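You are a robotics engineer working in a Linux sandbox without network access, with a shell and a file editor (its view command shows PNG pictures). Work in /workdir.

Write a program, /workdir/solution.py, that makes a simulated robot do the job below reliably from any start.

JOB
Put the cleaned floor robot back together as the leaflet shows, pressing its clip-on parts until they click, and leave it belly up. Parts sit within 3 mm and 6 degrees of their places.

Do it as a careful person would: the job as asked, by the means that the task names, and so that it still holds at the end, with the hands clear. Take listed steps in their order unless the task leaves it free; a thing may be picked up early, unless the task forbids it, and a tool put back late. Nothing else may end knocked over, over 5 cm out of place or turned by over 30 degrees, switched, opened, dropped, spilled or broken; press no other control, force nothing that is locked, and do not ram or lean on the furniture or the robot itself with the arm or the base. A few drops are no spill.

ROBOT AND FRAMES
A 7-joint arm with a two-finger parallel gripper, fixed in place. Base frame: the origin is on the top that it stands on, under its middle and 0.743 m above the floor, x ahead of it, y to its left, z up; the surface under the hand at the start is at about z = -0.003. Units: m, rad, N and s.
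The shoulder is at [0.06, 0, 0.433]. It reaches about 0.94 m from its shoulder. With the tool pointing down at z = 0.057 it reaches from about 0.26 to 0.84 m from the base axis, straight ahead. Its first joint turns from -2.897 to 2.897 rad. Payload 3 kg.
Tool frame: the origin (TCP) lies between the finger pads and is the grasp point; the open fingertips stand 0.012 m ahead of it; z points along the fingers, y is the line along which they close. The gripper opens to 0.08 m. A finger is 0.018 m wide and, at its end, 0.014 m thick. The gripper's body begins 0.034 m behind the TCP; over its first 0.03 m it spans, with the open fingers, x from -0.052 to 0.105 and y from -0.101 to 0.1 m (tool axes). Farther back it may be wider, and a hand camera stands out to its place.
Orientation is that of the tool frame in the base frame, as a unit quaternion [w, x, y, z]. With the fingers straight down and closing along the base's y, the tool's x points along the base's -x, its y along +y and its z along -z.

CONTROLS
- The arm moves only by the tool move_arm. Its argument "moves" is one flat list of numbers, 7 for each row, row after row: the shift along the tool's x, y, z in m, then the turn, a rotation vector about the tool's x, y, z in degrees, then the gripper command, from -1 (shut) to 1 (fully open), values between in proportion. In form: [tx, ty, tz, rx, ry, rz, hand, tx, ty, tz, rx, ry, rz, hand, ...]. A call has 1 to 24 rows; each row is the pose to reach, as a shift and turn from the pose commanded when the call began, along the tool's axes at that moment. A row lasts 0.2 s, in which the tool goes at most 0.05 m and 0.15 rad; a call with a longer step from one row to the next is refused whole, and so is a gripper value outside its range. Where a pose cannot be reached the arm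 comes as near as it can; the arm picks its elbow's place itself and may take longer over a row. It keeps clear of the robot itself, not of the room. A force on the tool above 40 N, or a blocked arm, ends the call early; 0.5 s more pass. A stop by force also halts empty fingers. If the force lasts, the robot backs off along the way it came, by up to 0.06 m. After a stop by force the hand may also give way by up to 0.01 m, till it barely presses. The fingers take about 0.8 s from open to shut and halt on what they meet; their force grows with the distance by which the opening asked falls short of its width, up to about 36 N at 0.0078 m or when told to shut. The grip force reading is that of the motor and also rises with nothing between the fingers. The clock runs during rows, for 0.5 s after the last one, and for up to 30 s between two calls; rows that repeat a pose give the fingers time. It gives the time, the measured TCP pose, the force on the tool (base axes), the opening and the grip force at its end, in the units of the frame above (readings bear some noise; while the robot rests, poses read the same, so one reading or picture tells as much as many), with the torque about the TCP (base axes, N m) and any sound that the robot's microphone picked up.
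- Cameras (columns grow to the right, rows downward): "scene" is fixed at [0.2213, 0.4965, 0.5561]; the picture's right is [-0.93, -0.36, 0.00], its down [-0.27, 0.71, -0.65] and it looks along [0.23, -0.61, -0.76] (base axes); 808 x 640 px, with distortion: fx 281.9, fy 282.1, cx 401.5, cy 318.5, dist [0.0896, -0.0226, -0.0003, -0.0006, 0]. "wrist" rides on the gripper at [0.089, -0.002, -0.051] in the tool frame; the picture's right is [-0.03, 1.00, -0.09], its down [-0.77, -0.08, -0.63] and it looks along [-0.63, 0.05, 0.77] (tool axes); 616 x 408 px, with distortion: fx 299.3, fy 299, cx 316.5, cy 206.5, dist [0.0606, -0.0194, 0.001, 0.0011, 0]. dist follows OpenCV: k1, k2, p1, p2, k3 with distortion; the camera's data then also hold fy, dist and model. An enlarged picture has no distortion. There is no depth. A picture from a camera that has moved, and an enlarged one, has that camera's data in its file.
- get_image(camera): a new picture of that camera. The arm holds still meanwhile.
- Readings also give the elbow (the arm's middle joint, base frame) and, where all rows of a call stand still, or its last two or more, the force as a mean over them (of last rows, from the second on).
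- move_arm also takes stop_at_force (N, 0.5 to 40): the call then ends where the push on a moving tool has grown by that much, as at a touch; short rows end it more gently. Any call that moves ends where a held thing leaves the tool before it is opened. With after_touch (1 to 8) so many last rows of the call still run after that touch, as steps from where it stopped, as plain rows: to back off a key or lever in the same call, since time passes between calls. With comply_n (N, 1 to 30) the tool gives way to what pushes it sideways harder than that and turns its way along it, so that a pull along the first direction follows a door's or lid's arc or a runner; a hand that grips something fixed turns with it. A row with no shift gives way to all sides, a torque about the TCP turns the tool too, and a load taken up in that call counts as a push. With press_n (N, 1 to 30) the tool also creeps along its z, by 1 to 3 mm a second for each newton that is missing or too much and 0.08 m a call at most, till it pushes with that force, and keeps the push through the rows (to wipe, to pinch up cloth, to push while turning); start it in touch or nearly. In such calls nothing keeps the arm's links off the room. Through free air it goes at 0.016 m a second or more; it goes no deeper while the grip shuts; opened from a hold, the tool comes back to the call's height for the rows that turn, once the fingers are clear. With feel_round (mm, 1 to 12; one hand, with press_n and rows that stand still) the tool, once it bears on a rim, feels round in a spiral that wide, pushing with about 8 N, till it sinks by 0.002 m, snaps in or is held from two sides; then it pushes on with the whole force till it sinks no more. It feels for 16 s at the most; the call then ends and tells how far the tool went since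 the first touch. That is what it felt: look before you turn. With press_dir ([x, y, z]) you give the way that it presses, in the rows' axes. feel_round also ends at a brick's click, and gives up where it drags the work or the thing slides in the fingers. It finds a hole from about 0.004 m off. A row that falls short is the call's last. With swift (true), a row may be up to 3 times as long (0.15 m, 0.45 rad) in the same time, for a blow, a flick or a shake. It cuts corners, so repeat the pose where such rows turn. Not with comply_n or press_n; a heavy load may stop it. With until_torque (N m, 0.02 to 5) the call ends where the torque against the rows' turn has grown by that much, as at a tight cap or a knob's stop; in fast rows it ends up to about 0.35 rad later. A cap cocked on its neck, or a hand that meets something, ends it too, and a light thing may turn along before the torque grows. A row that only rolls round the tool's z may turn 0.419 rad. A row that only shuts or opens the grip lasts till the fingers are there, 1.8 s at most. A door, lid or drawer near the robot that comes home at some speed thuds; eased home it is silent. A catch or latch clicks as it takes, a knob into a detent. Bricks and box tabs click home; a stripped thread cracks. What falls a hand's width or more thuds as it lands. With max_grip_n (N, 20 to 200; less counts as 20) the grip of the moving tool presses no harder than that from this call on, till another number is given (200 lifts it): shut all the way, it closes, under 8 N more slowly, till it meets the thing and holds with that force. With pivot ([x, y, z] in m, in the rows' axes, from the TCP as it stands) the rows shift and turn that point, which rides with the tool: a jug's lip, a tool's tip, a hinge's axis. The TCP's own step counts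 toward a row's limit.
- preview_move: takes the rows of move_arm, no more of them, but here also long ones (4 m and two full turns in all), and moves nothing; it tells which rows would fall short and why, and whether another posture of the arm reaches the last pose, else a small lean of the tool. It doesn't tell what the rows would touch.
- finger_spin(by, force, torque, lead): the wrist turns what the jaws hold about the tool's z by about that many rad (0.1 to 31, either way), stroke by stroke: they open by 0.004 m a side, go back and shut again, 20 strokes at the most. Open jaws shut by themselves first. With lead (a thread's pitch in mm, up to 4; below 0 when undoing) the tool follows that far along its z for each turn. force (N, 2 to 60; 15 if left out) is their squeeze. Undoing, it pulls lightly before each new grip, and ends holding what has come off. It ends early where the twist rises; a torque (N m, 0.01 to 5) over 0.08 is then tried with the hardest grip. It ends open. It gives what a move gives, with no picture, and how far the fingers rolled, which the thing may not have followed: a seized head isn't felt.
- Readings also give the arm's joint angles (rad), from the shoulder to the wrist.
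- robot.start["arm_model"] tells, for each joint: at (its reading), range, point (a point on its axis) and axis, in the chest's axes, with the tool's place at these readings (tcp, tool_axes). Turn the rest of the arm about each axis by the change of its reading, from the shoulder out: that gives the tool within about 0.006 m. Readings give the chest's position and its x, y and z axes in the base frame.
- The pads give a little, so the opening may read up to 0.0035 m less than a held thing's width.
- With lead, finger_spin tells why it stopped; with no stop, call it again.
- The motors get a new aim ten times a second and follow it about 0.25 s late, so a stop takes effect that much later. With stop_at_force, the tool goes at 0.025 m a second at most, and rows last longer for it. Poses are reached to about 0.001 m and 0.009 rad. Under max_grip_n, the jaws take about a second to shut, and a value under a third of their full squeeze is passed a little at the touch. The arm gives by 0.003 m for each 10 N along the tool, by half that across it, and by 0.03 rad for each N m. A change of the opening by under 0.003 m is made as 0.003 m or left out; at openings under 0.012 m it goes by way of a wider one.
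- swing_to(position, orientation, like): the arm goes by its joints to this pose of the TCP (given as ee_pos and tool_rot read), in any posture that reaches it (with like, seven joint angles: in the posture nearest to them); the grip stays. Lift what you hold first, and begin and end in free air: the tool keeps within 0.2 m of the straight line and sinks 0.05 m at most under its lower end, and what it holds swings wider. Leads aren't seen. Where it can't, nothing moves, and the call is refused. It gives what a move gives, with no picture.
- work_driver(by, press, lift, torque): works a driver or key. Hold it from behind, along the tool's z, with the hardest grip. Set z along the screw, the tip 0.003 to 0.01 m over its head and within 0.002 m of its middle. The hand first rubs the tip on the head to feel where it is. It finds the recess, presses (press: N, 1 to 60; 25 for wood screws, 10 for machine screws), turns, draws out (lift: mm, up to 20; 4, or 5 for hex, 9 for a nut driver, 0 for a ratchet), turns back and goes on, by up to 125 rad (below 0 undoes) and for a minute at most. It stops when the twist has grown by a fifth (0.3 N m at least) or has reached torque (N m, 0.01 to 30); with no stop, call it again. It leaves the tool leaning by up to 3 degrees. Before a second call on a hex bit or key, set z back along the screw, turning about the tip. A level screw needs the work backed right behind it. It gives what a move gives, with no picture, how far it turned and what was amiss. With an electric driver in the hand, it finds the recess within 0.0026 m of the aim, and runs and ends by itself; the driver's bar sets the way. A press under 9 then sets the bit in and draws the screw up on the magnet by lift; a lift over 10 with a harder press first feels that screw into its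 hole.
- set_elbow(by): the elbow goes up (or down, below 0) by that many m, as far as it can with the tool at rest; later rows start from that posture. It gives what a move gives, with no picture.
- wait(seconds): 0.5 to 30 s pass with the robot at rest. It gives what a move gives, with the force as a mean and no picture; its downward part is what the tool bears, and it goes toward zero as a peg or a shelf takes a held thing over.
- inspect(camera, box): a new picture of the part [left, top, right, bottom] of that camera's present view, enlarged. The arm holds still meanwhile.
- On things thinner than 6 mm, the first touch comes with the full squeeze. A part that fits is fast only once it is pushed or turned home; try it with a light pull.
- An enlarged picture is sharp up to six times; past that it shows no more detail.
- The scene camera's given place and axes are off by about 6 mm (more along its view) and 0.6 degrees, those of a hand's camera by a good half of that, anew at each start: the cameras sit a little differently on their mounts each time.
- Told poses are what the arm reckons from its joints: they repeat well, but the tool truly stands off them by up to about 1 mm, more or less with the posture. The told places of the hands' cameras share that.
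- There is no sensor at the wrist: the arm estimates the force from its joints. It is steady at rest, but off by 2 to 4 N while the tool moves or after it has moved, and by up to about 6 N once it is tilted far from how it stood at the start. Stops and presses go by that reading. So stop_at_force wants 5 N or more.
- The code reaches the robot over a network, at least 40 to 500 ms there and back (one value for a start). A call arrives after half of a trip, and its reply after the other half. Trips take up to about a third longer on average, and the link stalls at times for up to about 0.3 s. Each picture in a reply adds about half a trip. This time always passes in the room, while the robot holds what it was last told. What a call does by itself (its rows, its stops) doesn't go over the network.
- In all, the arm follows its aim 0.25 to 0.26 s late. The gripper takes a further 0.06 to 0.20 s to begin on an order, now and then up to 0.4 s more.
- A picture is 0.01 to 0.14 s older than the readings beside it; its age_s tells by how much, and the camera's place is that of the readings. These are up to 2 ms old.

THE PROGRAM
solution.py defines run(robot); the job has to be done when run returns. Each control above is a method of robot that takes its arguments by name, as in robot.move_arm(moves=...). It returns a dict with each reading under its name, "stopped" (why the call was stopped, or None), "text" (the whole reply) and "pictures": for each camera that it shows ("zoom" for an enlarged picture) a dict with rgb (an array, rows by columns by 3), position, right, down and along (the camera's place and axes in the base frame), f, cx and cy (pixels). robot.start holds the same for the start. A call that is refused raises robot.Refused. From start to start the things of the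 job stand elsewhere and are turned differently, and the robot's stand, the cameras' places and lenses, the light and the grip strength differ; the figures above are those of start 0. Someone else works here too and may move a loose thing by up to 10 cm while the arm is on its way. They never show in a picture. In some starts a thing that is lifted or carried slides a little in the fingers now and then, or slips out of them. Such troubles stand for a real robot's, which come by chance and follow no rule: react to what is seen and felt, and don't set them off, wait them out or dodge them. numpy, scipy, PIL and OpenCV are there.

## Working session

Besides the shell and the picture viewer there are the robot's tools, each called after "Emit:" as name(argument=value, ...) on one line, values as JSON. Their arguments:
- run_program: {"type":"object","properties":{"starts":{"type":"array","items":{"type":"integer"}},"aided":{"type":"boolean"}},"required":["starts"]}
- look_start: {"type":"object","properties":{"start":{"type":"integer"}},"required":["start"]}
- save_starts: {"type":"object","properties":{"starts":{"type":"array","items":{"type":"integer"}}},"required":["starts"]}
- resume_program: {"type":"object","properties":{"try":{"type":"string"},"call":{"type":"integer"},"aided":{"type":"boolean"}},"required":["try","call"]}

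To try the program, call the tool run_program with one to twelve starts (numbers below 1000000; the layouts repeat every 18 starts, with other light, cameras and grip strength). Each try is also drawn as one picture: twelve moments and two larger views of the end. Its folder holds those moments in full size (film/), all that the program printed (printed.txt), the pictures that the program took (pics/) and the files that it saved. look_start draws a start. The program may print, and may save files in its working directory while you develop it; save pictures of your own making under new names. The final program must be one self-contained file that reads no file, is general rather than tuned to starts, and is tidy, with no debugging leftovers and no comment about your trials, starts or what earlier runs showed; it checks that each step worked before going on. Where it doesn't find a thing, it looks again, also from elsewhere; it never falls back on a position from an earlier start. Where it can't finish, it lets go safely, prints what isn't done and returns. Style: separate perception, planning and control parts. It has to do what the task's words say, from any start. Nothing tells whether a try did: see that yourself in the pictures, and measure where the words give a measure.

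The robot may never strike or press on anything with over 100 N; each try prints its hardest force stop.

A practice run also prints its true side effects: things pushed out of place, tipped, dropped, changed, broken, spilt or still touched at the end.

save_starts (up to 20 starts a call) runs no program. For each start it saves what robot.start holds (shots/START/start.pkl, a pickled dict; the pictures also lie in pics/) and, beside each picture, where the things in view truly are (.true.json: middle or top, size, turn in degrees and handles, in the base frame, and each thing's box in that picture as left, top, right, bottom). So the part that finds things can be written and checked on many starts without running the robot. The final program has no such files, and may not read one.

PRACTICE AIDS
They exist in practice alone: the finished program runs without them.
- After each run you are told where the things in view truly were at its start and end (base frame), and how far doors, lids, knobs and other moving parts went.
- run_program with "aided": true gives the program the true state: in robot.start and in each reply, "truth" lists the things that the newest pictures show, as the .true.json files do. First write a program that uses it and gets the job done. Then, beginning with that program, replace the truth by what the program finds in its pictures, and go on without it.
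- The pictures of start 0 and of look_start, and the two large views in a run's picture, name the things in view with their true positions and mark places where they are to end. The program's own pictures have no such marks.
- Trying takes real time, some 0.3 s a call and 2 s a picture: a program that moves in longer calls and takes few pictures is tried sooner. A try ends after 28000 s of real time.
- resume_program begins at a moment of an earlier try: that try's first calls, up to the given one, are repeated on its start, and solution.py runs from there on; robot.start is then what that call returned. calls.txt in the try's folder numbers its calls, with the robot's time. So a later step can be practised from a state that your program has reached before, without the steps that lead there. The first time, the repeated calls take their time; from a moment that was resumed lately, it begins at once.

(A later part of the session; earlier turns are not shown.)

View /workdir/runs/002_start1/pics/000_scene.png

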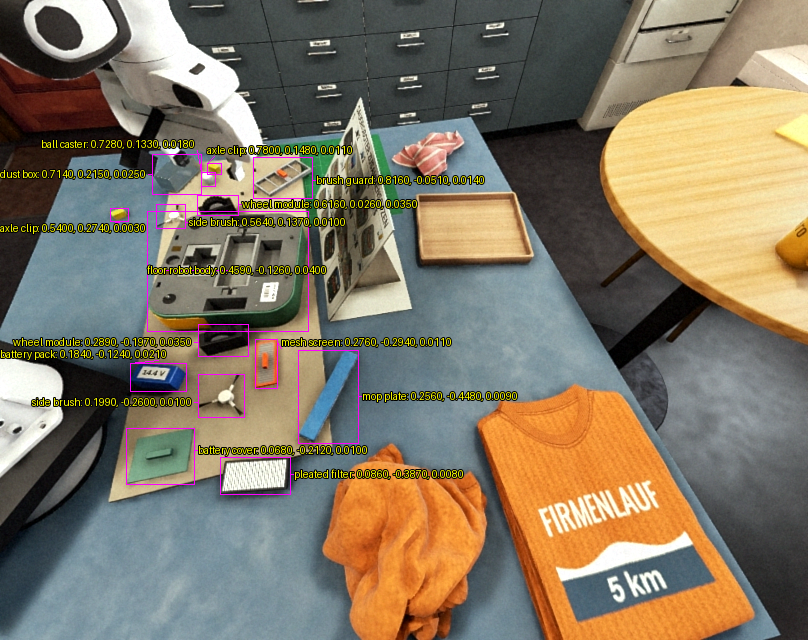

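View /workdir/runs/002_start1/pics/000_wrist.png

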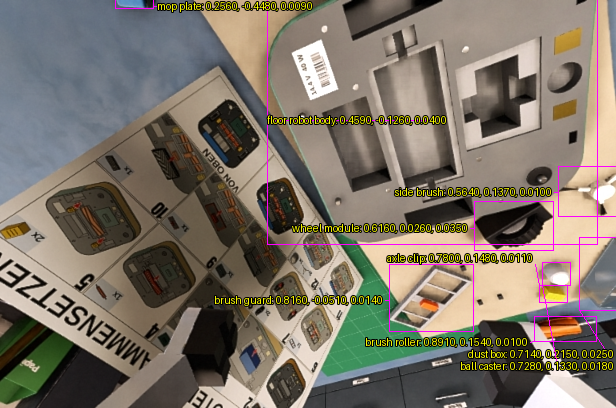

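View /workdir/m0.png

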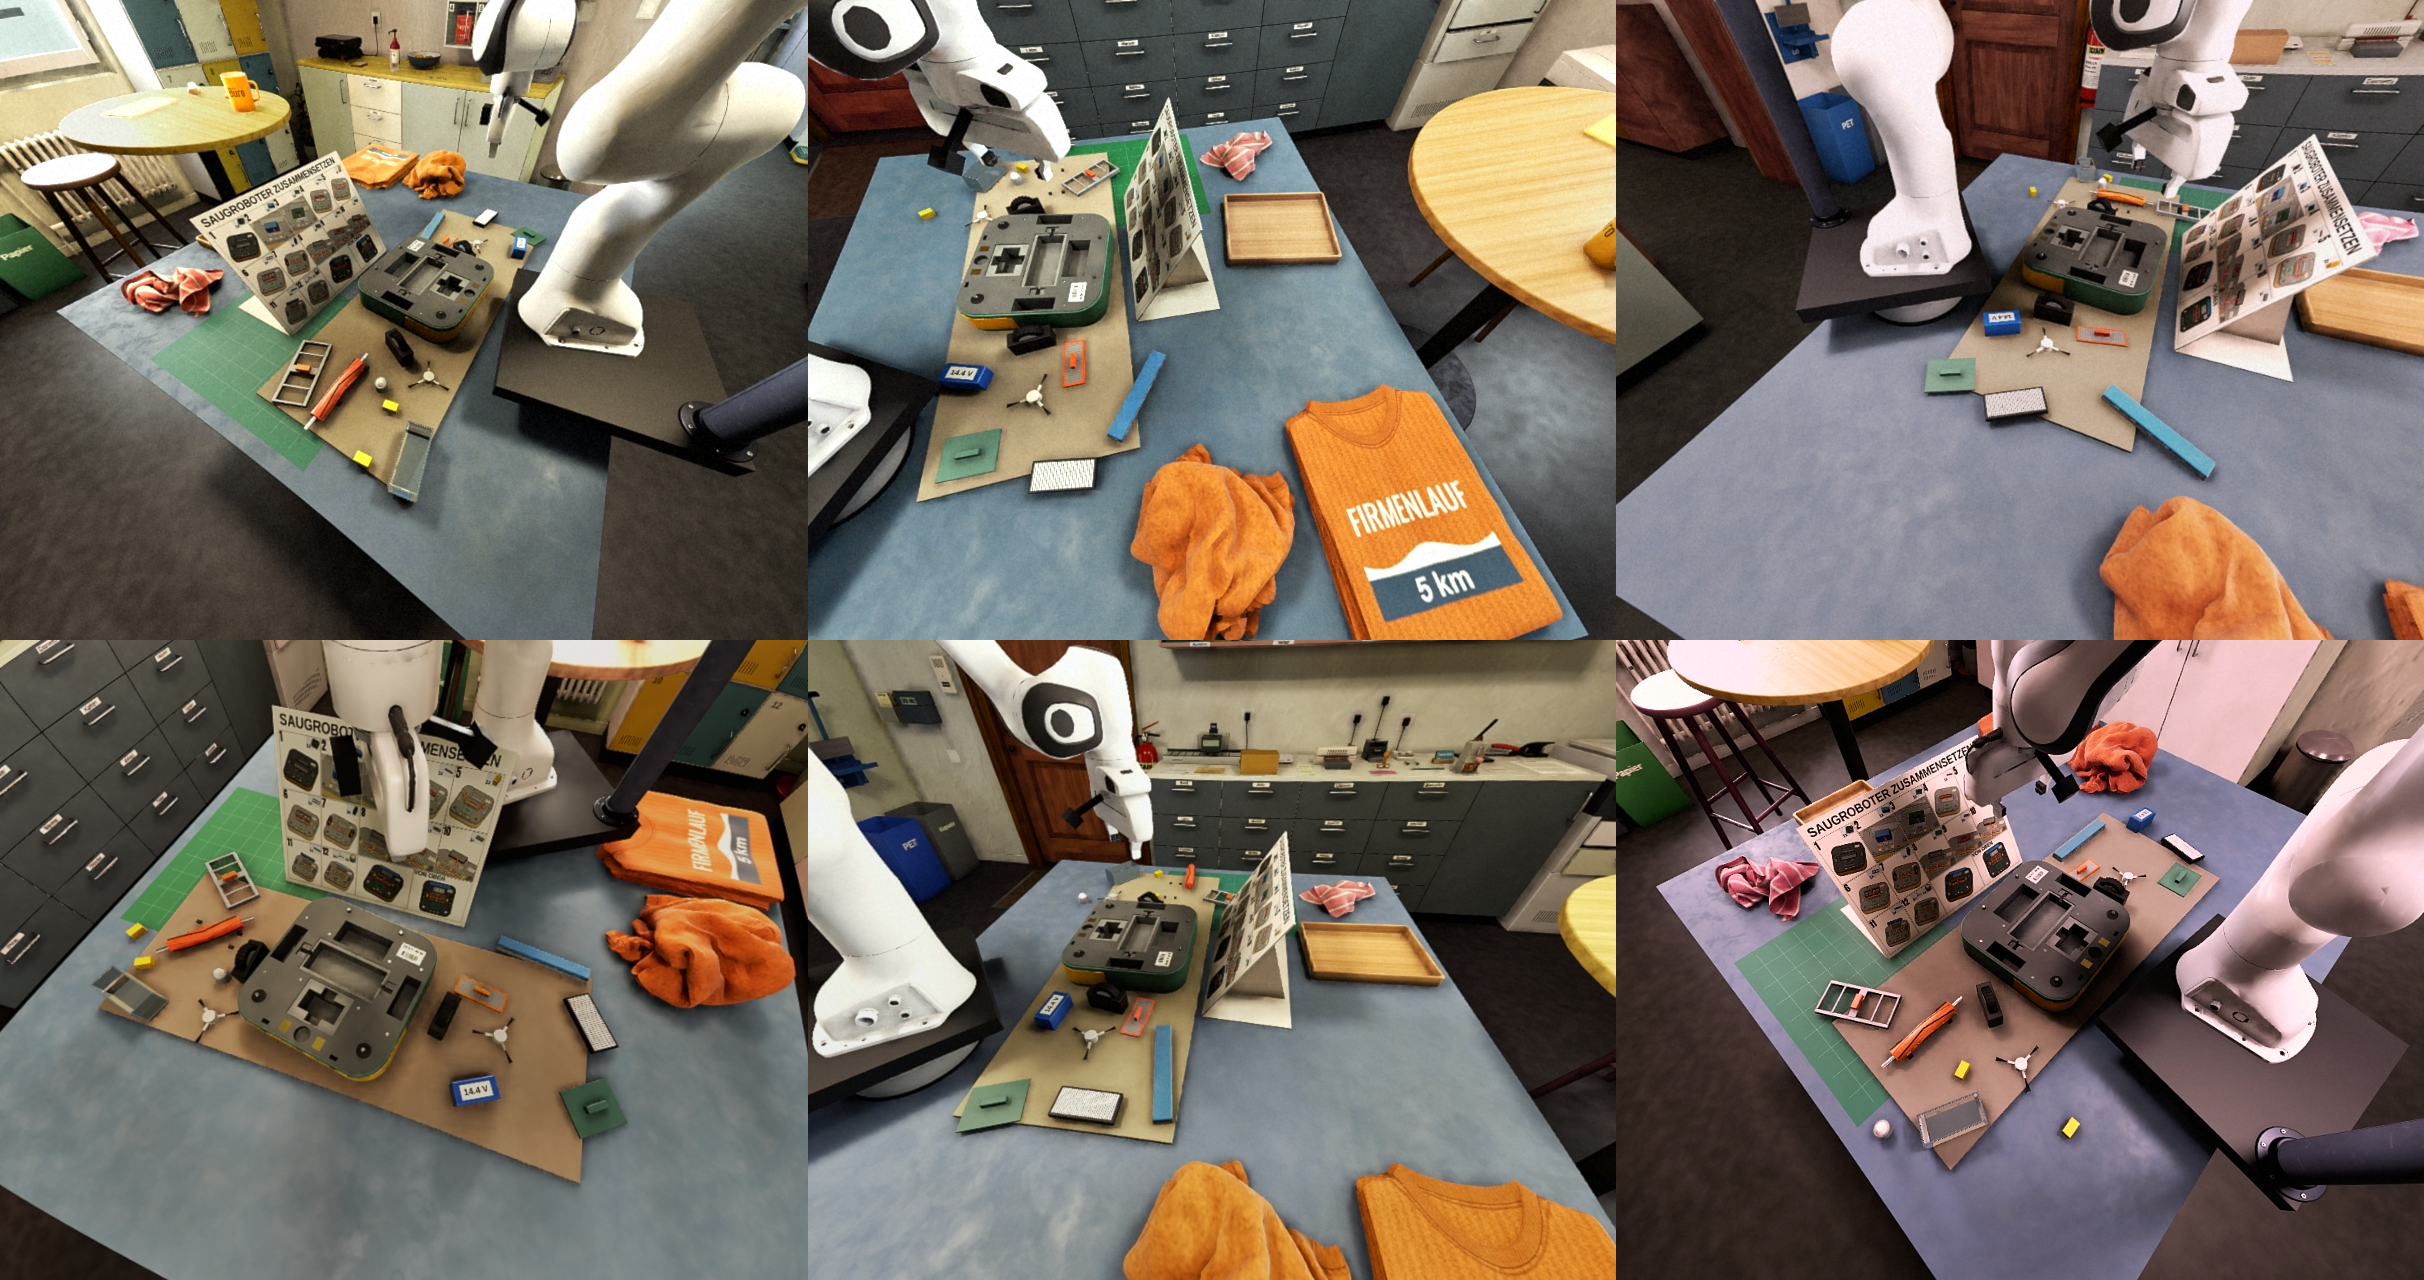

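View /workdir/m1.png

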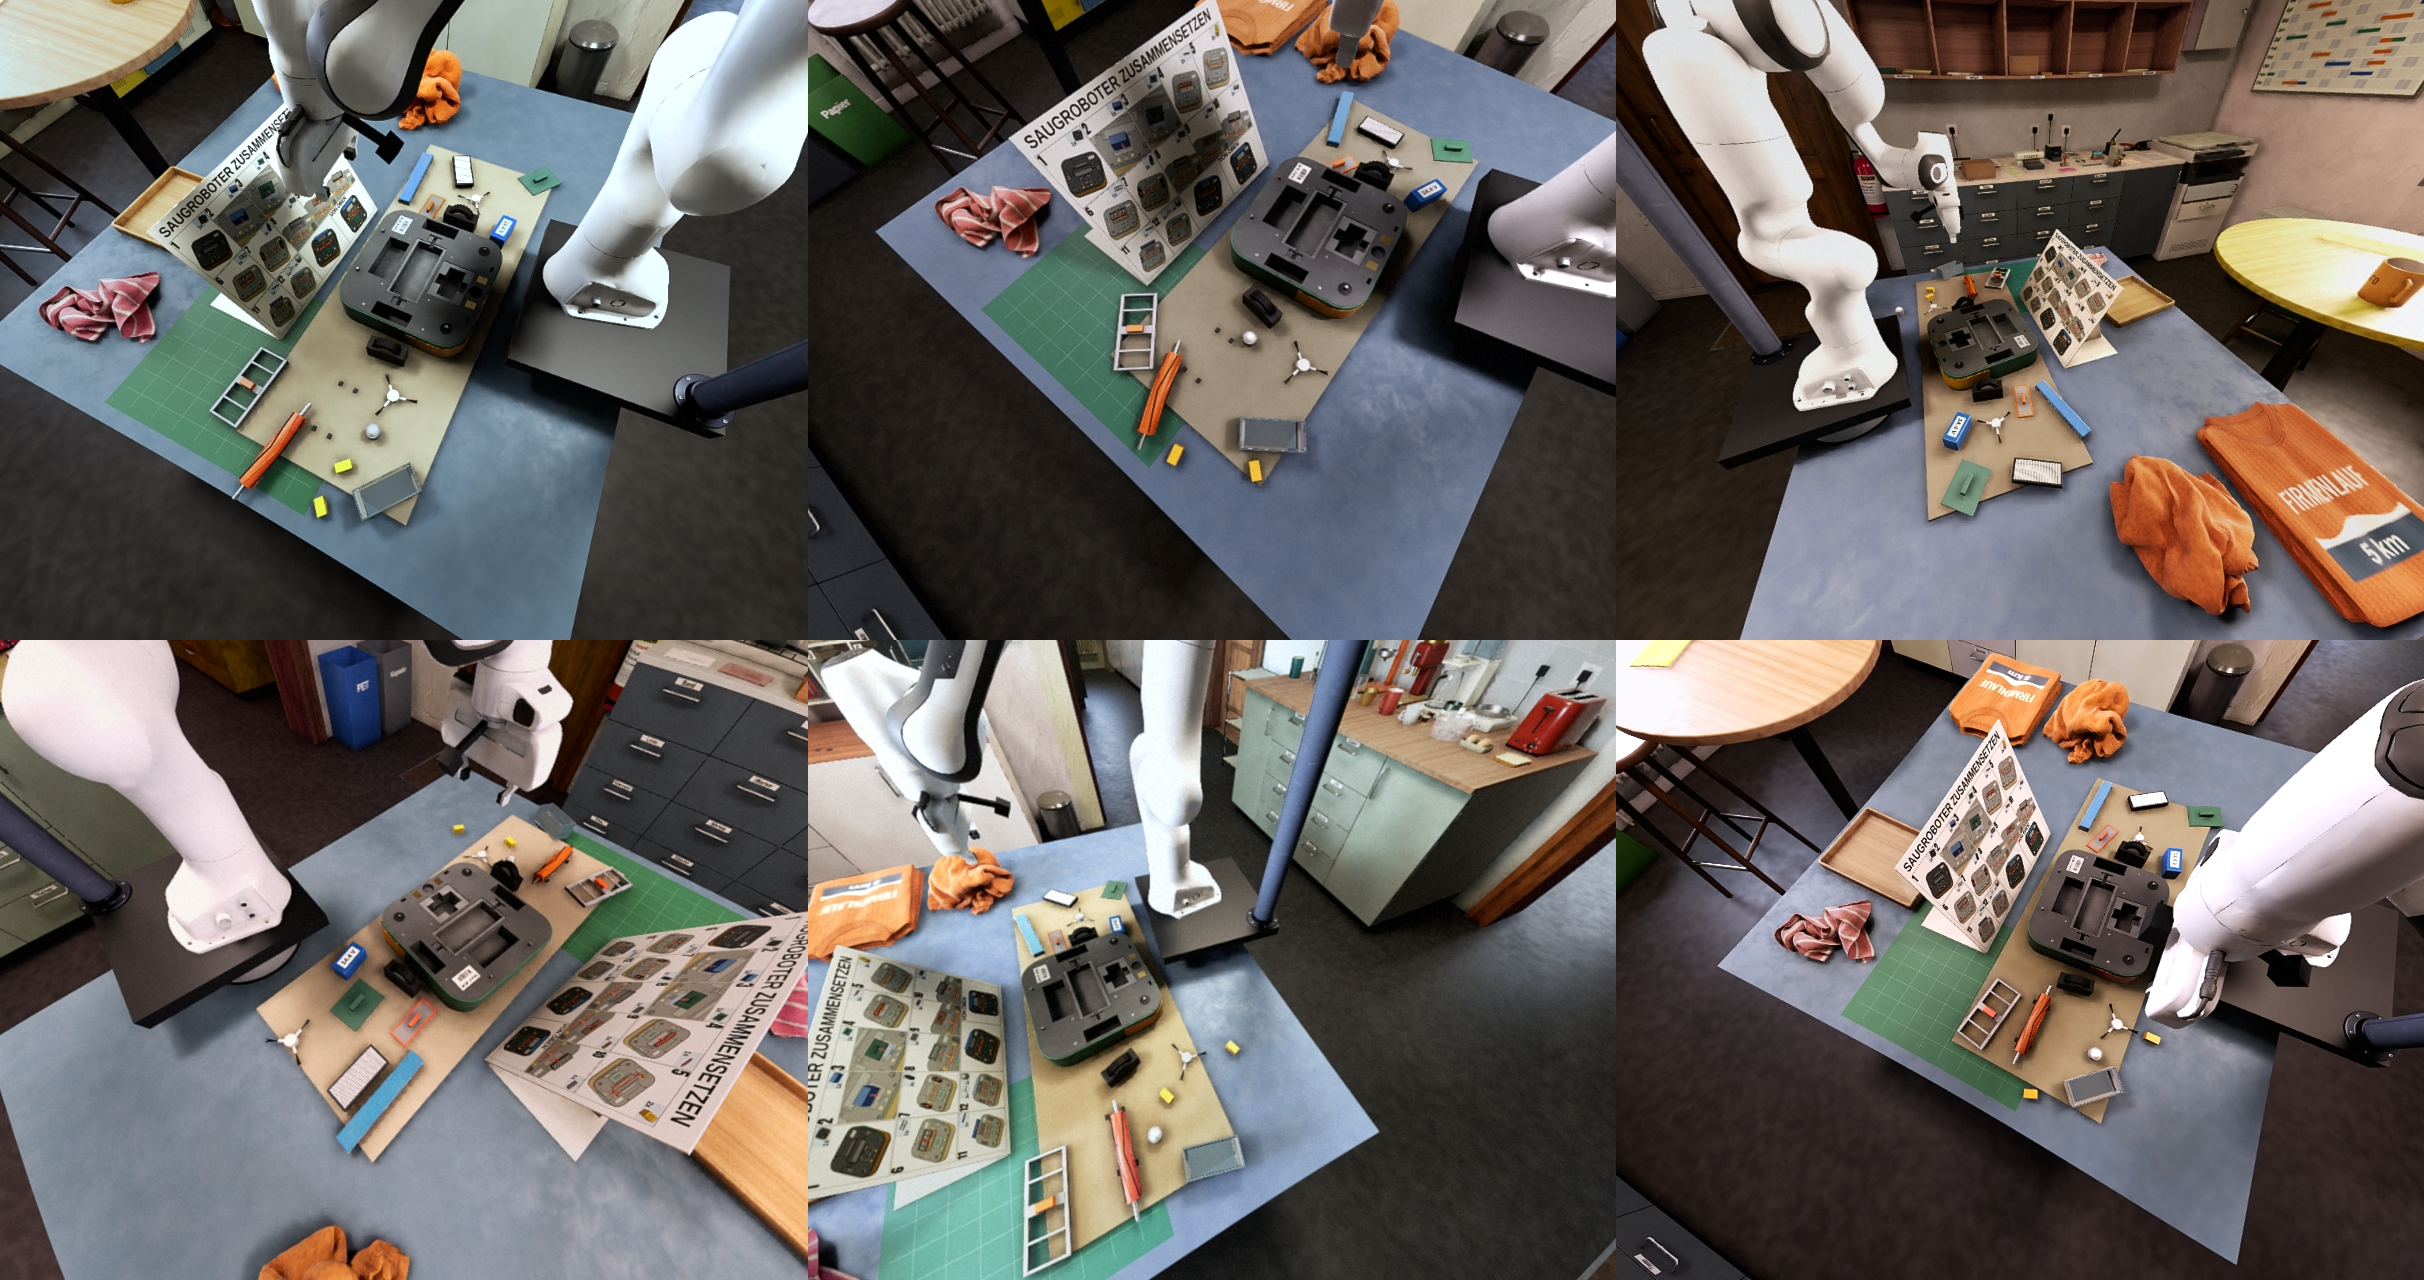

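View /workdir/m2.png

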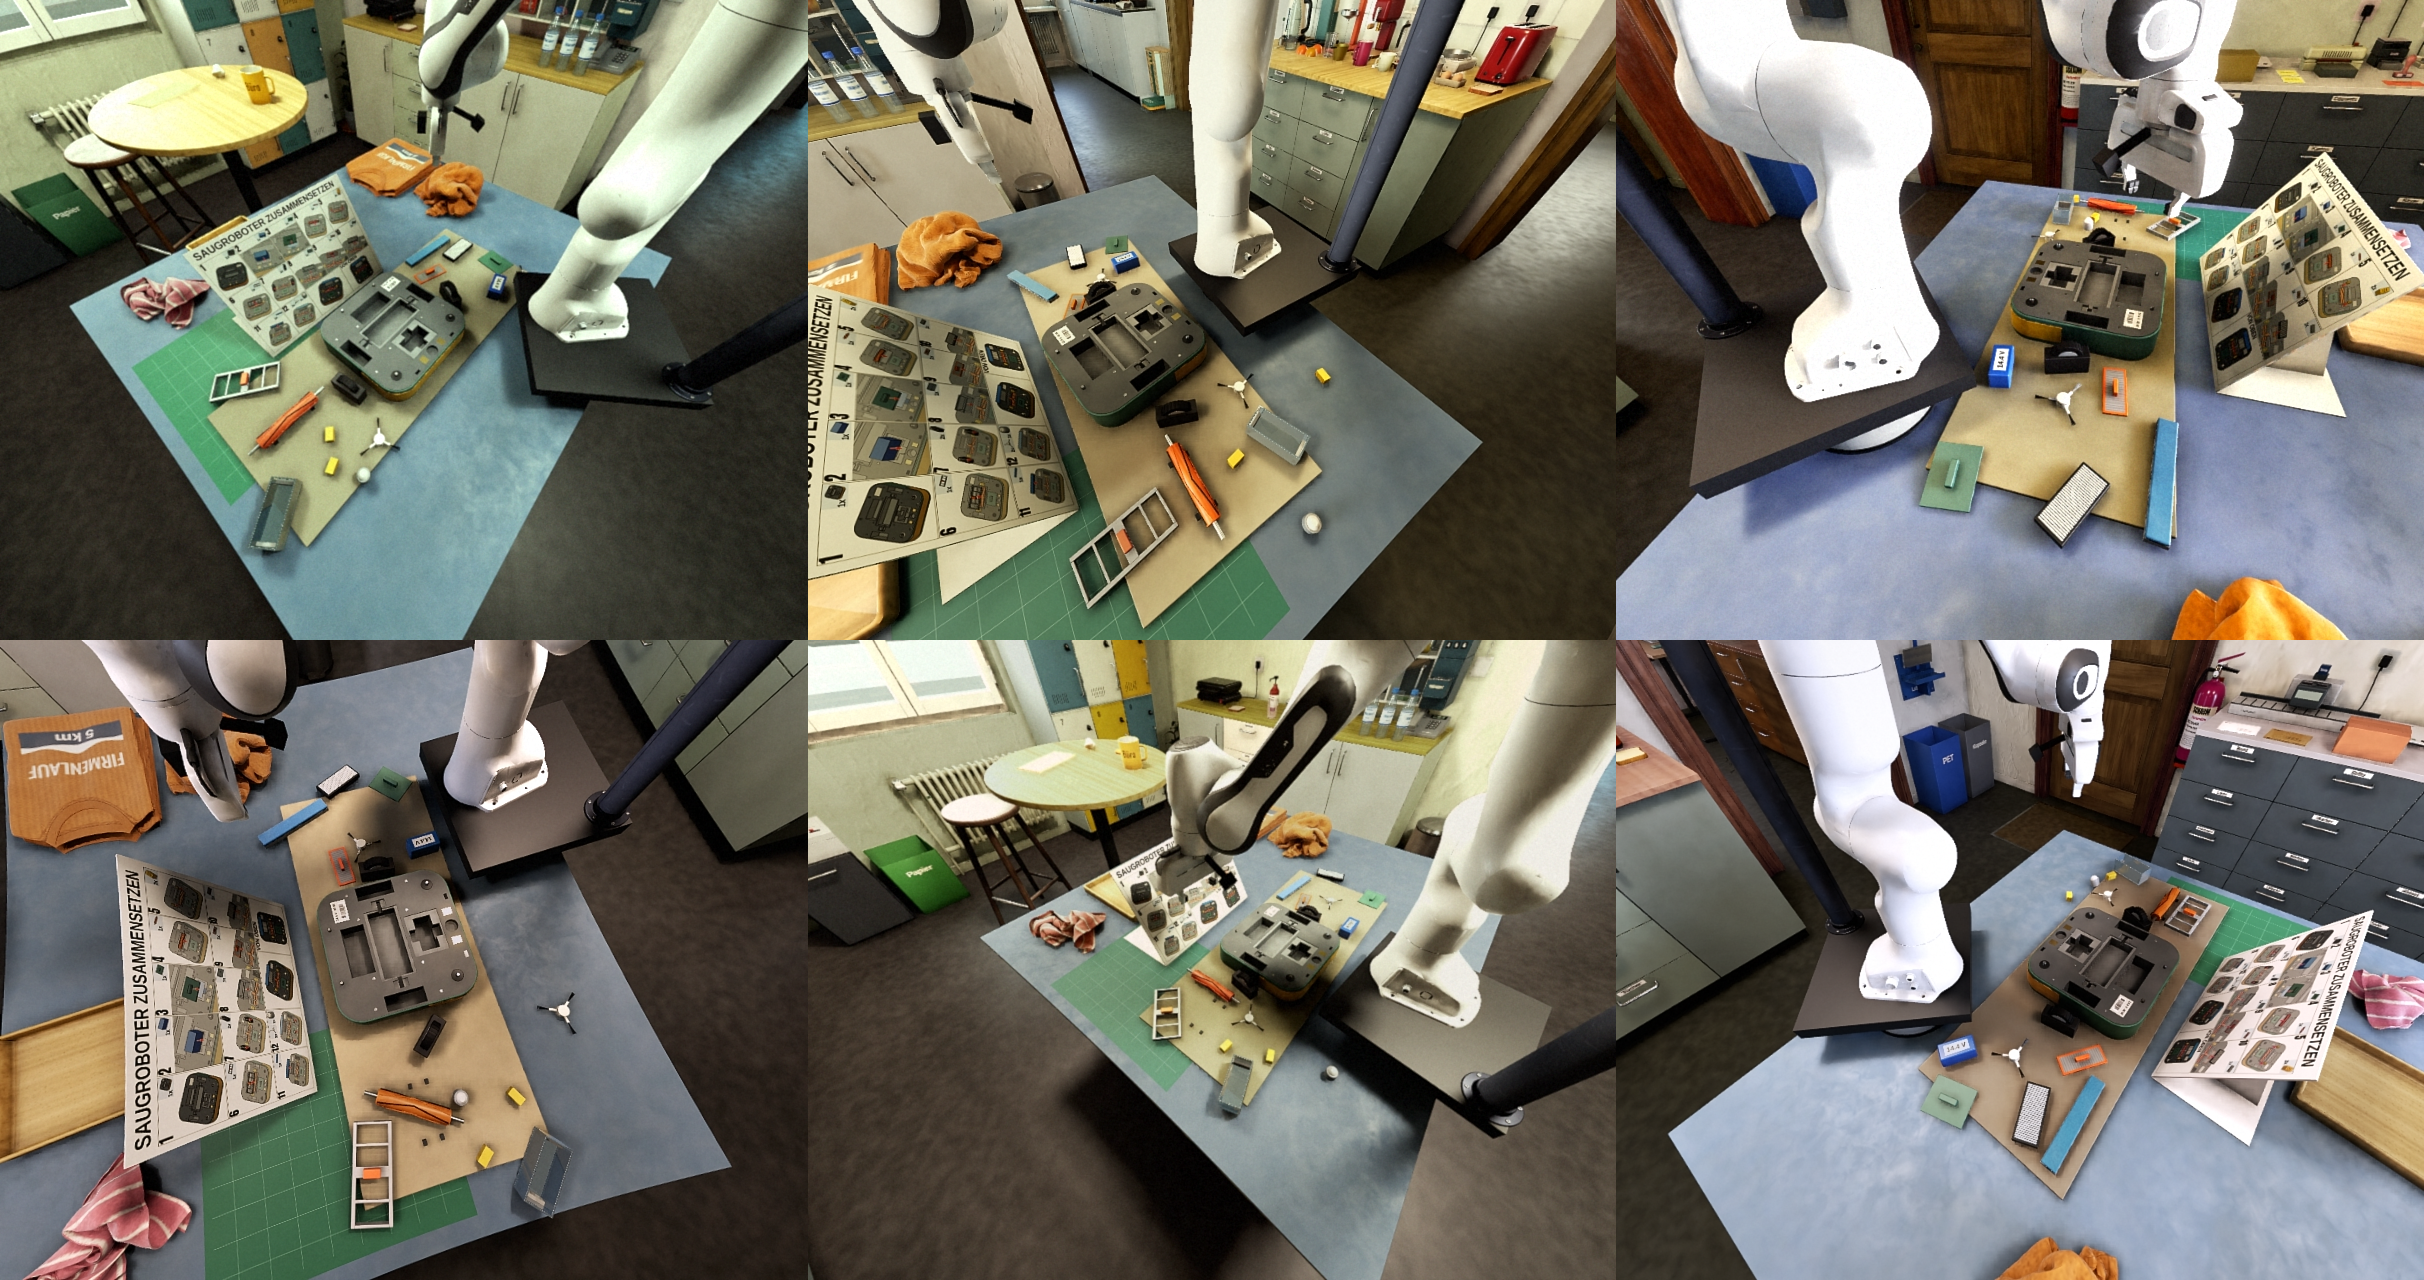

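```bash
cd /workdir; python3 -c "
import json,pickle,numpy as np
for s in range(18):
    t=json.load(open(f'shots/{s}/pics/000_scene.true.json'))['things']
    d=pickle.load(open(f'shots/{s}/start.pkl','rb'))
    b=[x for x in t if x['name']=='floor robot body'][0]
    r=[np.hypot(x['centre'][0]-.06,x['centre'][1]) for x in t if 'size' in x]
    print('---',s,d['ee_pos'],b['centre'],b['yaw'],b['size'],b['foot_top_z'],'r',round(min(r),3),round(max(r),3),len(t))
    print('    tilted',[(x['name'],x['tilt']) for x in t if x.get('tilt',0)>2])
    for x in t:
        if 'size' not in x: print(x)
"
```

```text
--- 0 [0.287, -0.3972, 0.2717] [0.36, -0.066, 0.042] -104.0 [0.291, 0.291, 0.075] [0.004, 0.079] r 0.297 0.544 16
    tilted [('brush roller', 5)]
--- 1 [0.4302, -0.224, 0.3538] [0.459, -0.126, 0.04] -159.0 [0.294, 0.294, 0.076] [0.002, 0.078] r 0.175 0.845 16
    tilted [('brush roller', 136), ('pleated filter', 11), ('mop plate', 6)]
--- 2 [0.4171, -0.1556, 0.2825] [0.42, -0.026, 0.036] -130.0 [0.283, 0.283, 0.073] [-0.001, 0.072] r 0.198 0.716 16
    tilted [('brush roller', 11), ('dust box', 6), ('brush guard', 5), ('mop plate', 4)]
--- 3 [0.3446, 0.331, 0.3001] [0.453, 0.402, 0.04] 141.0 [0.281, 0.281, 0.072] [0.004, 0.077] r 0.423 0.843 16
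    tilted [('brush roller', 11), ('battery cover', 6), ('mop plate', 15)]
--- 4 [0.4837, 0.0041, 0.2985] [0.48, 0.014, 0.042] -132.0 [0.299, 0.299, 0.077] [0.004, 0.081] r 0.196 0.811 16
    tilted [('brush guard', 4)]
--- 5 [0.4702, 0.1208, 0.3054] [0.369, 0.126, 0.039] -79.0 [0.287, 0.287, 0.074] [0.002, 0.076] r 0.3 0.673 16
    tilted [('battery pack', 8), ('brush roller', 5), ('pleated filter', 10)]
--- 6 [0.4984, 0.1114, 0.3118] [0.364, 0.072, 0.038] -94.0 [0.292, 0.292, 0.075] [0.0, 0.075] r 0.22 0.682 16
    tilted [('brush roller', 11), ('brush guard', 7)]
--- 7 [0.451, 0.0661, 0.3499] [0.403, 0.101, 0.037] -96.0 [0.288, 0.288, 0.074] [0.0, 0.074] r 0.191 0.725 16
    tilted [('brush roller', 11)]
--- 8 [0.3725, 0.3349, 0.2933] [0.38, 0.065, 0.043] -87.0 [0.298, 0.298, 0.077] [0.005, 0.082] r 0.274 0.669 16
    tilted [('brush roller', 5), ('dust box', 6)]
--- 9 [0.4773, -0.192, 0.2661] [0.375, -0.304, 0.04] -180.0 [0.285, 0.285, 0.073] [0.004, 0.077] r 0.218 0.81 16
    tilted [('brush roller', 5), ('dust box', 7)]
--- 10 [0.483, -0.0434, 0.333] [0.343, 0.214, 0.039] -79.0 [0.298, 0.298, 0.077] [0.001, 0.077] r 0.184 0.74 16
    tilted [('brush roller', 4)]
--- 11 [0.2788, 0.2985, 0.3366] [0.374, 0.09, 0.04] -88.0 [0.293, 0.293, 0.075] [0.002, 0.077] r 0.232 0.62 16
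    tilted [('brush roller', 5)]
--- 12 [0.3917, -0.3315, 0.3136] [0.47, 0.052, 0.044] -125.0 [0.295, 0.295, 0.076] [0.006, 0.082] r 0.184 0.784 16
    tilted [('brush roller', 5), ('brush guard', 6)]
{'name': 'orange t-shirt', 'centre': [0.321, -0.61, 0.042], 'corners': [[0.272, -0.728, 0.007], [0.453, -0.681, -0.001], [0.411, -0.501, 0.007], [0.228, -0.53, 0.034]], 'top_z': 0.115, 'own_corners': [[0.289, -0.673, 0.0], [0.411, -0.501, 0.007], [0.402, -0.603, 0.0], [0.371, -0.628, -0.001]], 'lies_open': 0.14, 'neck': [0.42, -0.597, 0.0], 'box': [413, 162, 484, 217]}
--- 13 [0.4345, -0.2152, 0.3206] [0.361, 0.072, 0.039] -80.0 [0.277, 0.277, 0.071] [0.004, 0.075] r 0.293 0.594 16
    tilted [('brush roller', 5)]
--- 14 [0.4779, -0.081, 0.2816] [0.461, 0.012, 0.04] -135.0 [0.287, 0.287, 0.074] [0.003, 0.077] r 0.169 0.811 16
    tilted [('brush roller', 11), ('battery cover', 9)]
--- 15 [0.5281, 0.0384, 0.2677] [0.344, 0.298, 0.039] -92.0 [0.293, 0.293, 0.075] [0.001, 0.076] r 0.159 0.823 16
    tilted [('brush roller', 11), ('dust box', 7), ('pleated filter', 7)]
--- 16 [0.4952, 0.261, 0.2769] [0.361, 0.077, 0.039] -86.0 [0.278, 0.278, 0.071] [0.004, 0.075] r 0.25 0.583 16
    tilted [('pleated filter', 7)]
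--- 17 [0.4303, 0.3581, 0.3398] [0.474, 0.015, 0.041] -133.0 [0.299, 0.299, 0.077] [0.003, 0.08] r 0.178 0.748 16
    tilted [('brush roller', 5), ('battery cover', 9), ('ball caster', 23)]
```

```bash
cd /workdir; cat > solution.py <<'E'
import numpy as np
def run(robot):
    for box in ([190,0,470,290],[200,100,330,220],[270,50,400,170],[340,0,470,120],[260,160,390,290],[350,90,470,220]):
        r=robot.inspect(camera='scene',box=box)
        print(r['text'], {k:(v if k!='rgb' else v.shape) for k,v in r['pictures']['zoom'].items()})
    print(robot.start.keys())
    print(robot.start.get('truth'))
    print([a for a in dir(robot) if not a.startswith('_')])
E
```

```text
(no output)
```

Emit:
run_program(starts=[7], aided=true)

```text
start 7: the program ran to its end; ended at 2 s after 6 calls; force stops 0; side effects: none; picture: runs/003_start7/film.png
truly, at the start (base frame, m): floor robot body middle [0.403, 0.101, 0.037], turned -96.0 degrees; battery pack middle [0.22, -0.104, 0.018], turned -126.0 degrees; brush roller middle [0.538, 0.516, 0.015], turned -81.0 degrees; dust box middle [0.335, 0.496, 0.022], turned -157.0 degrees; mesh screen middle [0.422, -0.119, 0.009], turned 51.0 degrees; pleated filter middle [0.363, -0.259, 0.008], turned -12.0 degrees; battery cover middle [0.189, -0.284, 0.007], turned 19.0 degrees; brush guard middle [0.639, 0.437, 0.011], turned 118.0 degrees; axle clip middle [0.337, 0.557, 0.009], turned 35.0 degrees; wheel module middle [0.44, 0.296, 0.032], turned -112.0 degrees; side brush middle [0.315, 0.362, 0.008], turned -172.0 degrees; axle clip middle [0.466, 0.594, 0.001], turned 1.0 degrees; wheel module middle [0.341, -0.097, 0.032], turned 87.0 degrees; side brush middle [0.314, -0.184, 0.008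], turned -49.0 degrees; ball caster middle [0.436, 0.361, 0.016], turned 44.0 degrees; mop plate middle [0.468, -0.267, 0.008], turned -83.0 degrees
truly, at the end (base frame, m): floor robot body middle [0.403, 0.101, 0.037], turned -96.0 degrees; battery pack middle [0.22, -0.104, 0.018], turned -126.0 degrees; brush roller middle [0.538, 0.516, 0.015], turned -81.0 degrees; dust box middle [0.335, 0.496, 0.022], turned -157.0 degrees; mesh screen middle [0.422, -0.119, 0.009], turned 51.0 degrees; pleated filter middle [0.363, -0.259, 0.008], turned -12.0 degrees; battery cover middle [0.189, -0.284, 0.007], turned 19.0 degrees; brush guard middle [0.639, 0.437, 0.011], turned 118.0 degrees; axle clip middle [0.337, 0.557, 0.009], turned 35.0 degrees; wheel module middle [0.44, 0.296, 0.032], turned -112.0 degrees; side brush middle [0.315, 0.362, 0.008], turned -172.0 degrees; axle clip middle [0.466, 0.594, 0.001], turned 1.0 degrees; wheel module middle [0.341, -0.097, 0.032], turned 87.0 degrees; side brush middle [0.314, -0.184, 0.008], turned -49.0 degrees; ball caster middle [0.436, 0.361, 0.016], turned 44.0 degrees; mop plate middle [0.468, -0.267, 0.008], turned -83.0 degrees
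_keys(['stopped', 'text', 'time_s', 'ee_pos', 'tool_rot', 'contact_force', 'moment', 'width', 'grasp_force', 'joint angles', 'elbow', 'chest position', 'chest axes', 'truth', 'pictures', 'arm_model'])
[{'name': 'floor robot body', 'centre': [0.403, 0.101, 0.037], 'size': [0.288, 0.288, 0.074], 'yaw': -96.0, 'tilt': 0, 'foot_top_z': [0.0, 0.074]}, {'name': 'battery pack', 'centre': [0.22, -0.104, 0.018], 'size': [0.073, 0.036, 0.036], 'yaw': -126.0, 'tilt': 0, 'foot_top_z': [0.0, 0.037]}, {'name': 'brush roller', 'centre': [0.538, 0.516, 0.015], 'size': [0.191, 0.031, 0.031], 'yaw': -81.0, 'tilt': 11, 'foot_top_z': [-0.003, 0.033]}, {'name': 'dust box', 'centre': [0.335, 0.496, 0.022], 'size': [0.105, 0.048, 0.044], 'yaw': -157.0, 'tilt': 0, 'foot_top_z': [0.0, 0.044]}, {'name': 'mesh screen', 'centre': [0.422, -0.119, 0.009], 'size': [0.098, 0.04, 0.017], 'yaw': 51.0, 'tilt': 0, 'foot_top_z': [0.0, 0.018]}, {'name': 'pleated filter', 'centre': [0.363, -0.259, 0.008], 'size': [0.105, 0.048, 0.016], 'yaw': -12.0, 'tilt': 0, 'foot_top_z': [0.0, 0.017]}, {'name': 'battery cover', 'centre': [0.189, -0.284, 0.007], 'size': [0.09, 0.071, 0.014], 'yaw': 19.0, 'tilt': 0, 'foot_top_z': [0.0, 0.015]}, {'name': 'brush guard', 'centre': [0.639, 0.437, 0.011], 'size': [0.151, 0.071, 0.022], 'yaw': 118.0, 'tilt': 0, 'foot_top_z': [0.0, 0.022]}, {'name': 'axle clip', 'centre': [0.337, 0.557, 0.009], 'size': [0.016, 0.029, 0.017], 'yaw': 35.0, 'tilt': 0, 'foot_top_z': [0.0, 0.018]}, {'name': 'wheel module', 'centre': [0.44, 0.296, 0.032], 'size': [0.03, 0.08, 0.063], 'yaw': -112.0, 'tilt': 0, 'foot_top_z': [0.0, 0.064]}, {'name': 'side brush', 'centre': [0.315, 0.362, 0.008], 'size': [0.074, 0.085, 0.015], 'yaw': -172.0, 'tilt': 0, 'foot_top_z': [0.0, 0.016]}, {'name': 'axle clip', 'centre':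 [0.466, 0.594, 0.001], 'size': [0.016, 0.029, 0.017], 'yaw': 1.0, 'tilt': 0, 'foot_top_z': [-0.007, 0.01]}, {'name': 'wheel module', 'centre': [0.341, -0.097, 0.032], 'size': [0.03, 0.08, 0.063], 'yaw': 87.0, 'tilt': 0, 'foot_top_z': [0.0, 0.064]}, {'name': 'side brush', 'centre': [0.314, -0.184, 0.008], 'size': [0.074, 0.085, 0.015], 'yaw': -49.0, 'tilt': 0, 'foot_top_z': [0.0, 0.016]}, {'name': 'ball caster', 'centre': [0.436, 0.361, 0.016], 'size': [0.027, 0.027, 0.031], 'yaw': 44.0, 'tilt': 0, 'foot_top_z': [0.0, 0.031]}, {'name': 'mop plate', 'centre': [0.468, -0.267, 0.008], 'size': [0.182, 0.031, 0.015], 'yaw': -83.0, 'tilt': 0, 'foot_top_z': [0.0, 0.016]}]
['Refused', 'start']
```

```bash
cd /workdir; ls -R runs/003_start7; head -c 1500 runs/003_start7/printed.txt; cat runs/003_start7/calls.txt; python3 -c "
from PIL import Image;import glob
for f in sorted(glob.glob('runs/003_start7/pics/*.png')):print(f,Image.open(f).size)"
```

```text
runs/003_start7:
calls.txt
film
film.png
pics
printed.txt
solution.py

runs/003_start7/film:
00_0s.png
01_0s.png
02_0s.png
03_0s.png
04_0s.png
05_0s.png
06_2s.png
07_2s.png
08_2s.png
09_2s.png
10_2s.png
11_2s.png

runs/003_start7/pics:
000_scene.json
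000_scene.png
000_wrist.json
000_wrist.png
001_zoom.json
001_zoom.png
002_zoom.json
002_zoom.png
003_zoom.json
003_zoom.png
004_zoom.json
004_zoom.png
005_zoom.json
005_zoom.png
006_zoom.json
006_zoom.png
2.26 times; it has an f, cx and cy of its own {'position': array([0.4009, 0.4982, 0.5508]), 'right': array([-0.9074, -0.4203,  0.    ]), 'down': array([-0.3958,  0.8545, -0.3365]), 'along': array([ 0.1414, -0.3054, -0.9417]), 'f': 664.0, 'cx': 620.7, 'cy': 686.0, 'age_s': 0.074, 'rgb': (641, 808, 3)}
5.41 times; it has an f, cx and cy of its own {'position': array([0.4009, 0.4982, 0.5508]), 'right': array([-0.9074, -0.4203,  0.    ]), 'down': array([-0.3958,  0.8545, -0.3365]), 'along': array([ 0.1414, -0.3054, -0.9417]), 'f': 1589.3, 'cx': 1269.6, 'cy': 1121.1, 'age_s': 0.073, 'rgb': (641, 808, 3)}
5.48 times; it has an f, cx and cy of its own {'position': array([0.4009, 0.4982, 0.5508]), 'right': array([-0.9074, -0.4203,  0.    ]), 'down': array([-0.3958,  0.8545, -0.3365]), 'along': array([ 0.1414, -0.3054, -0.9417]), 'f': 1608.1, 'cx': 905.2, 'cy': 1399.6, 'age_s': 0.108, 'rgb': (641, 808, 3)}
5.55 times; it has an f, cx and cy of its own {'position': array([0.4009, 0.4982, 0.5508]), 'right': array([-0.9074, -0.4203,  0.    ]), 'down': array([-0.3958,  0.8545, -0.3365]), 'along': array([ 0.1414, -0.3054, -0.9417]), 'f': 1629.9, 'cx': 530.1, 'cy': 1683.9, 'age_s': 0.067, 'rgb': (641, 808, 3)}
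4.96 times; it has an f, cx and cy of its own {'position': array([0.4009, 0.4982, 0.5508]), 'right': array([-0.9074, -0.4203,  0.    ]), 'down': array([-0.3958,  0.8545, -0.3365]), 'along': array([ 0.1414, -0.3054, -0.9417]), 'f': 1455.8, 'cx': 909.6, 'cy': 740.3, 'age_s': 0.103, 'rgb1 0.2 s inspect
2 0.6 s inspect
3 0.9 s inspect
4 1.3 s inspect
5 1.7 s inspect
6 2.0 s inspect
runs/003_start7/pics/000_scene.png (808, 640)
runs/003_start7/pics/000_wrist.png (616, 408)
runs/003_start7/pics/001_zoom.png (808, 641)
runs/003_start7/pics/002_zoom.png (808, 641)
runs/003_start7/pics/003_zoom.png (808, 641)
runs/003_start7/pics/004_zoom.png (808, 641)
runs/003_start7/pics/005_zoom.png (808, 641)
runs/003_start7/pics/006_zoom.png (808, 641)
```

View /workdir/runs/003_start7/film.png

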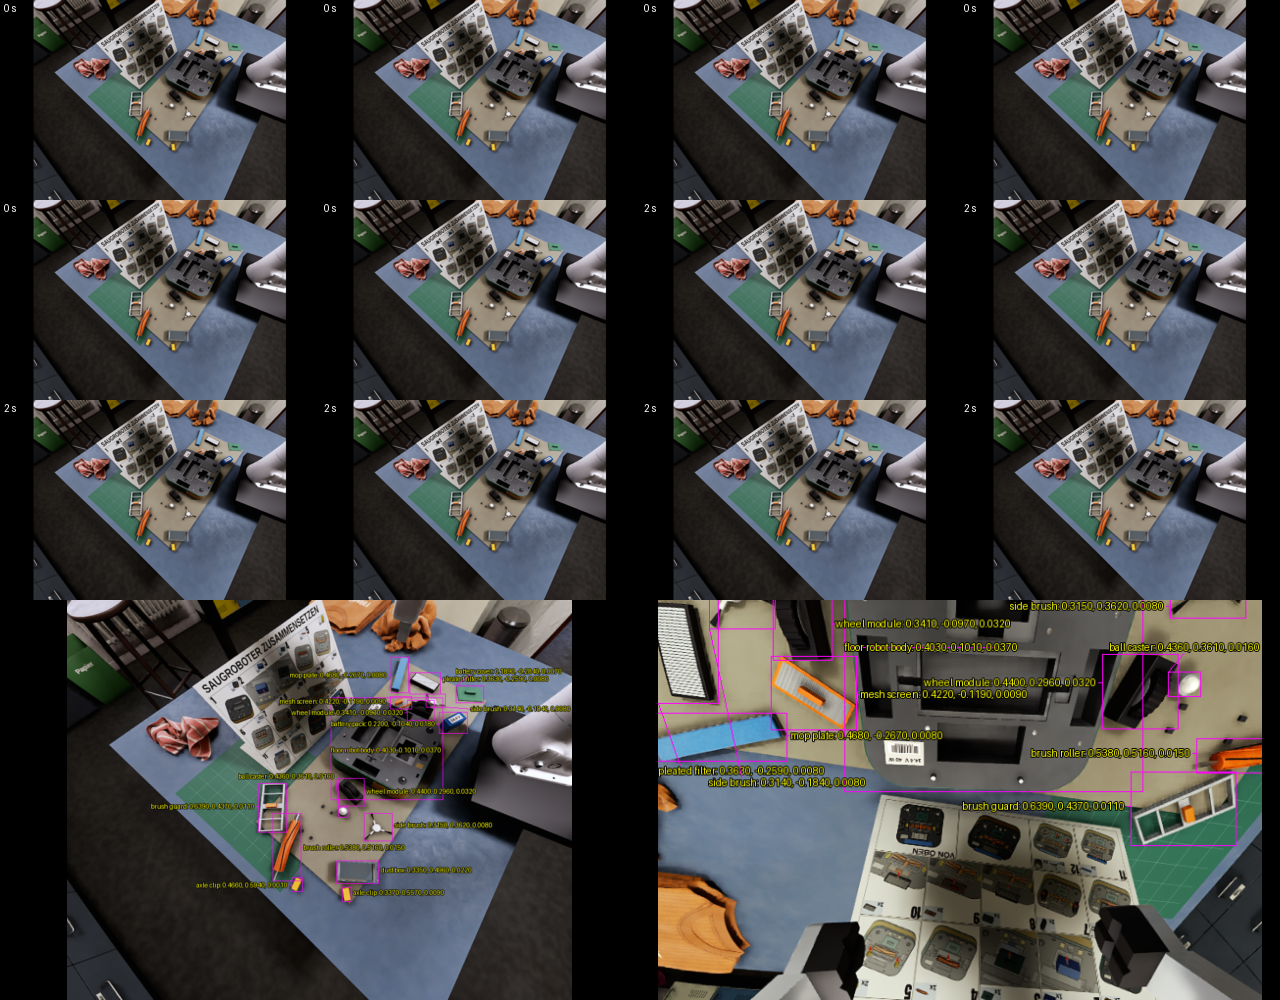

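View /workdir/runs/003_start7/pics/001_zoom.png

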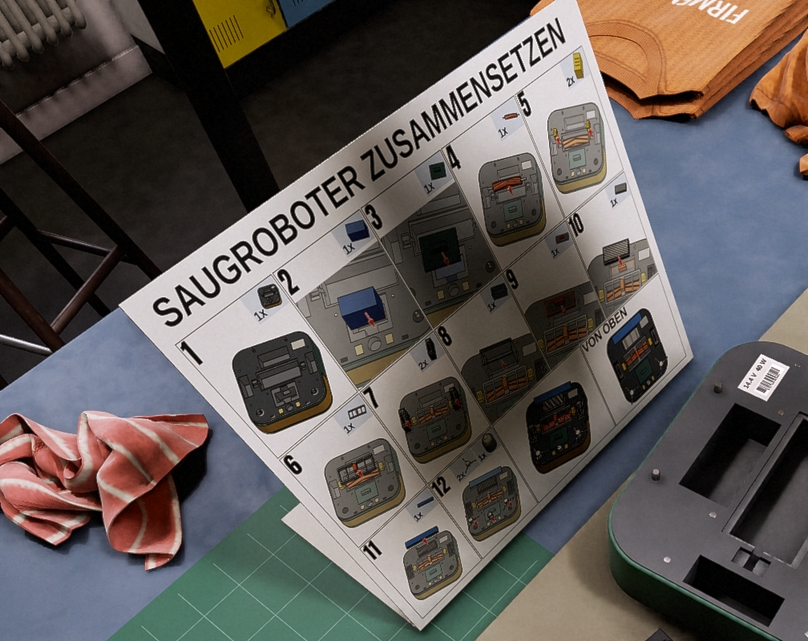

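View /workdir/runs/003_start7/pics/003_zoom.png

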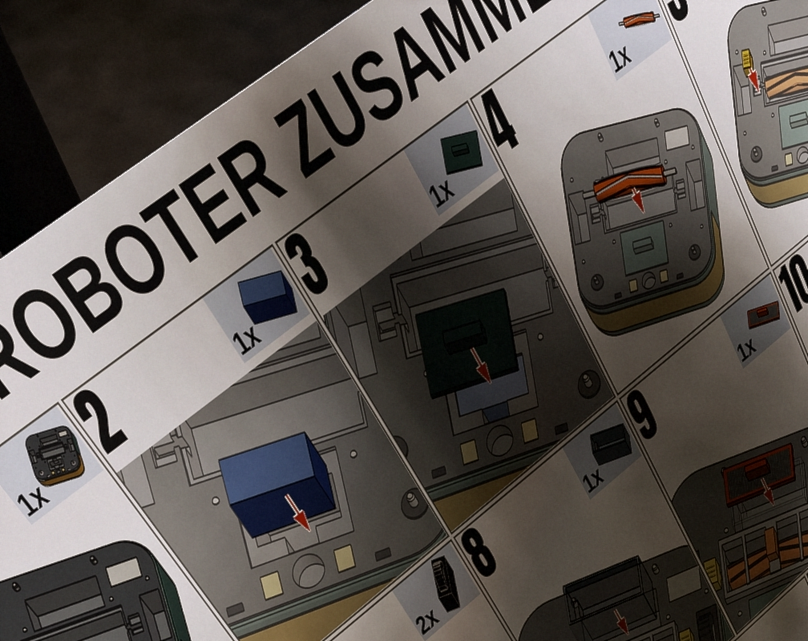

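Emit:
save_starts(starts=[18,19,20,21,22,23,24,25,26,27,28,29,30,31,32,33,34,35,36,39])

```text
shots/18: start.pkl, pics/000_scene.true.json, pics/000_wrist.true.json
shots/19: start.pkl, pics/000_scene.true.json, pics/000_wrist.true.json
shots/20: start.pkl, pics/000_scene.true.json, pics/000_wrist.true.json
shots/21: start.pkl, pics/000_scene.true.json, pics/000_wrist.true.json
shots/22: start.pkl, pics/000_scene.true.json, pics/000_wrist.true.json
shots/23: start.pkl, pics/000_scene.true.json, pics/000_wrist.true.json
shots/24: start.pkl, pics/000_scene.true.json, pics/000_wrist.true.json
shots/25: start.pkl, pics/000_scene.true.json, pics/000_wrist.true.json
shots/26: start.pkl, pics/000_scene.true.json, pics/000_wrist.true.json
shots/27: start.pkl, pics/000_scene.true.json, pics/000_wrist.true.json
shots/28: start.pkl, pics/000_scene.true.json, pics/000_wrist.true.json
shots/29: start.pkl, pics/000_scene.true.json, pics/000_wrist.true.json
shots/30: start.pkl, pics/000_scene.true.json, pics/000_wrist.true.json
shots/31: start.pkl, pics/000_scene.true.json, pics/000_wrist.true.json
shots/32: start.pkl, pics/000_scene.true.json, pics/000_wrist.true.json
shots/33: start.pkl, pics/000_scene.true.json, pics/000_wrist.true.json
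shots/34: start.pkl, pics/000_scene.true.json, pics/000_wrist.true.json
shots/35: start.pkl, pics/000_scene.true.json, pics/000_wrist.true.json
shots/36: start.pkl, pics/000_scene.true.json, pics/000_wrist.true.json
shots/39: start.pkl, pics/000_scene.true.json, pics/000_wrist.true.json
```

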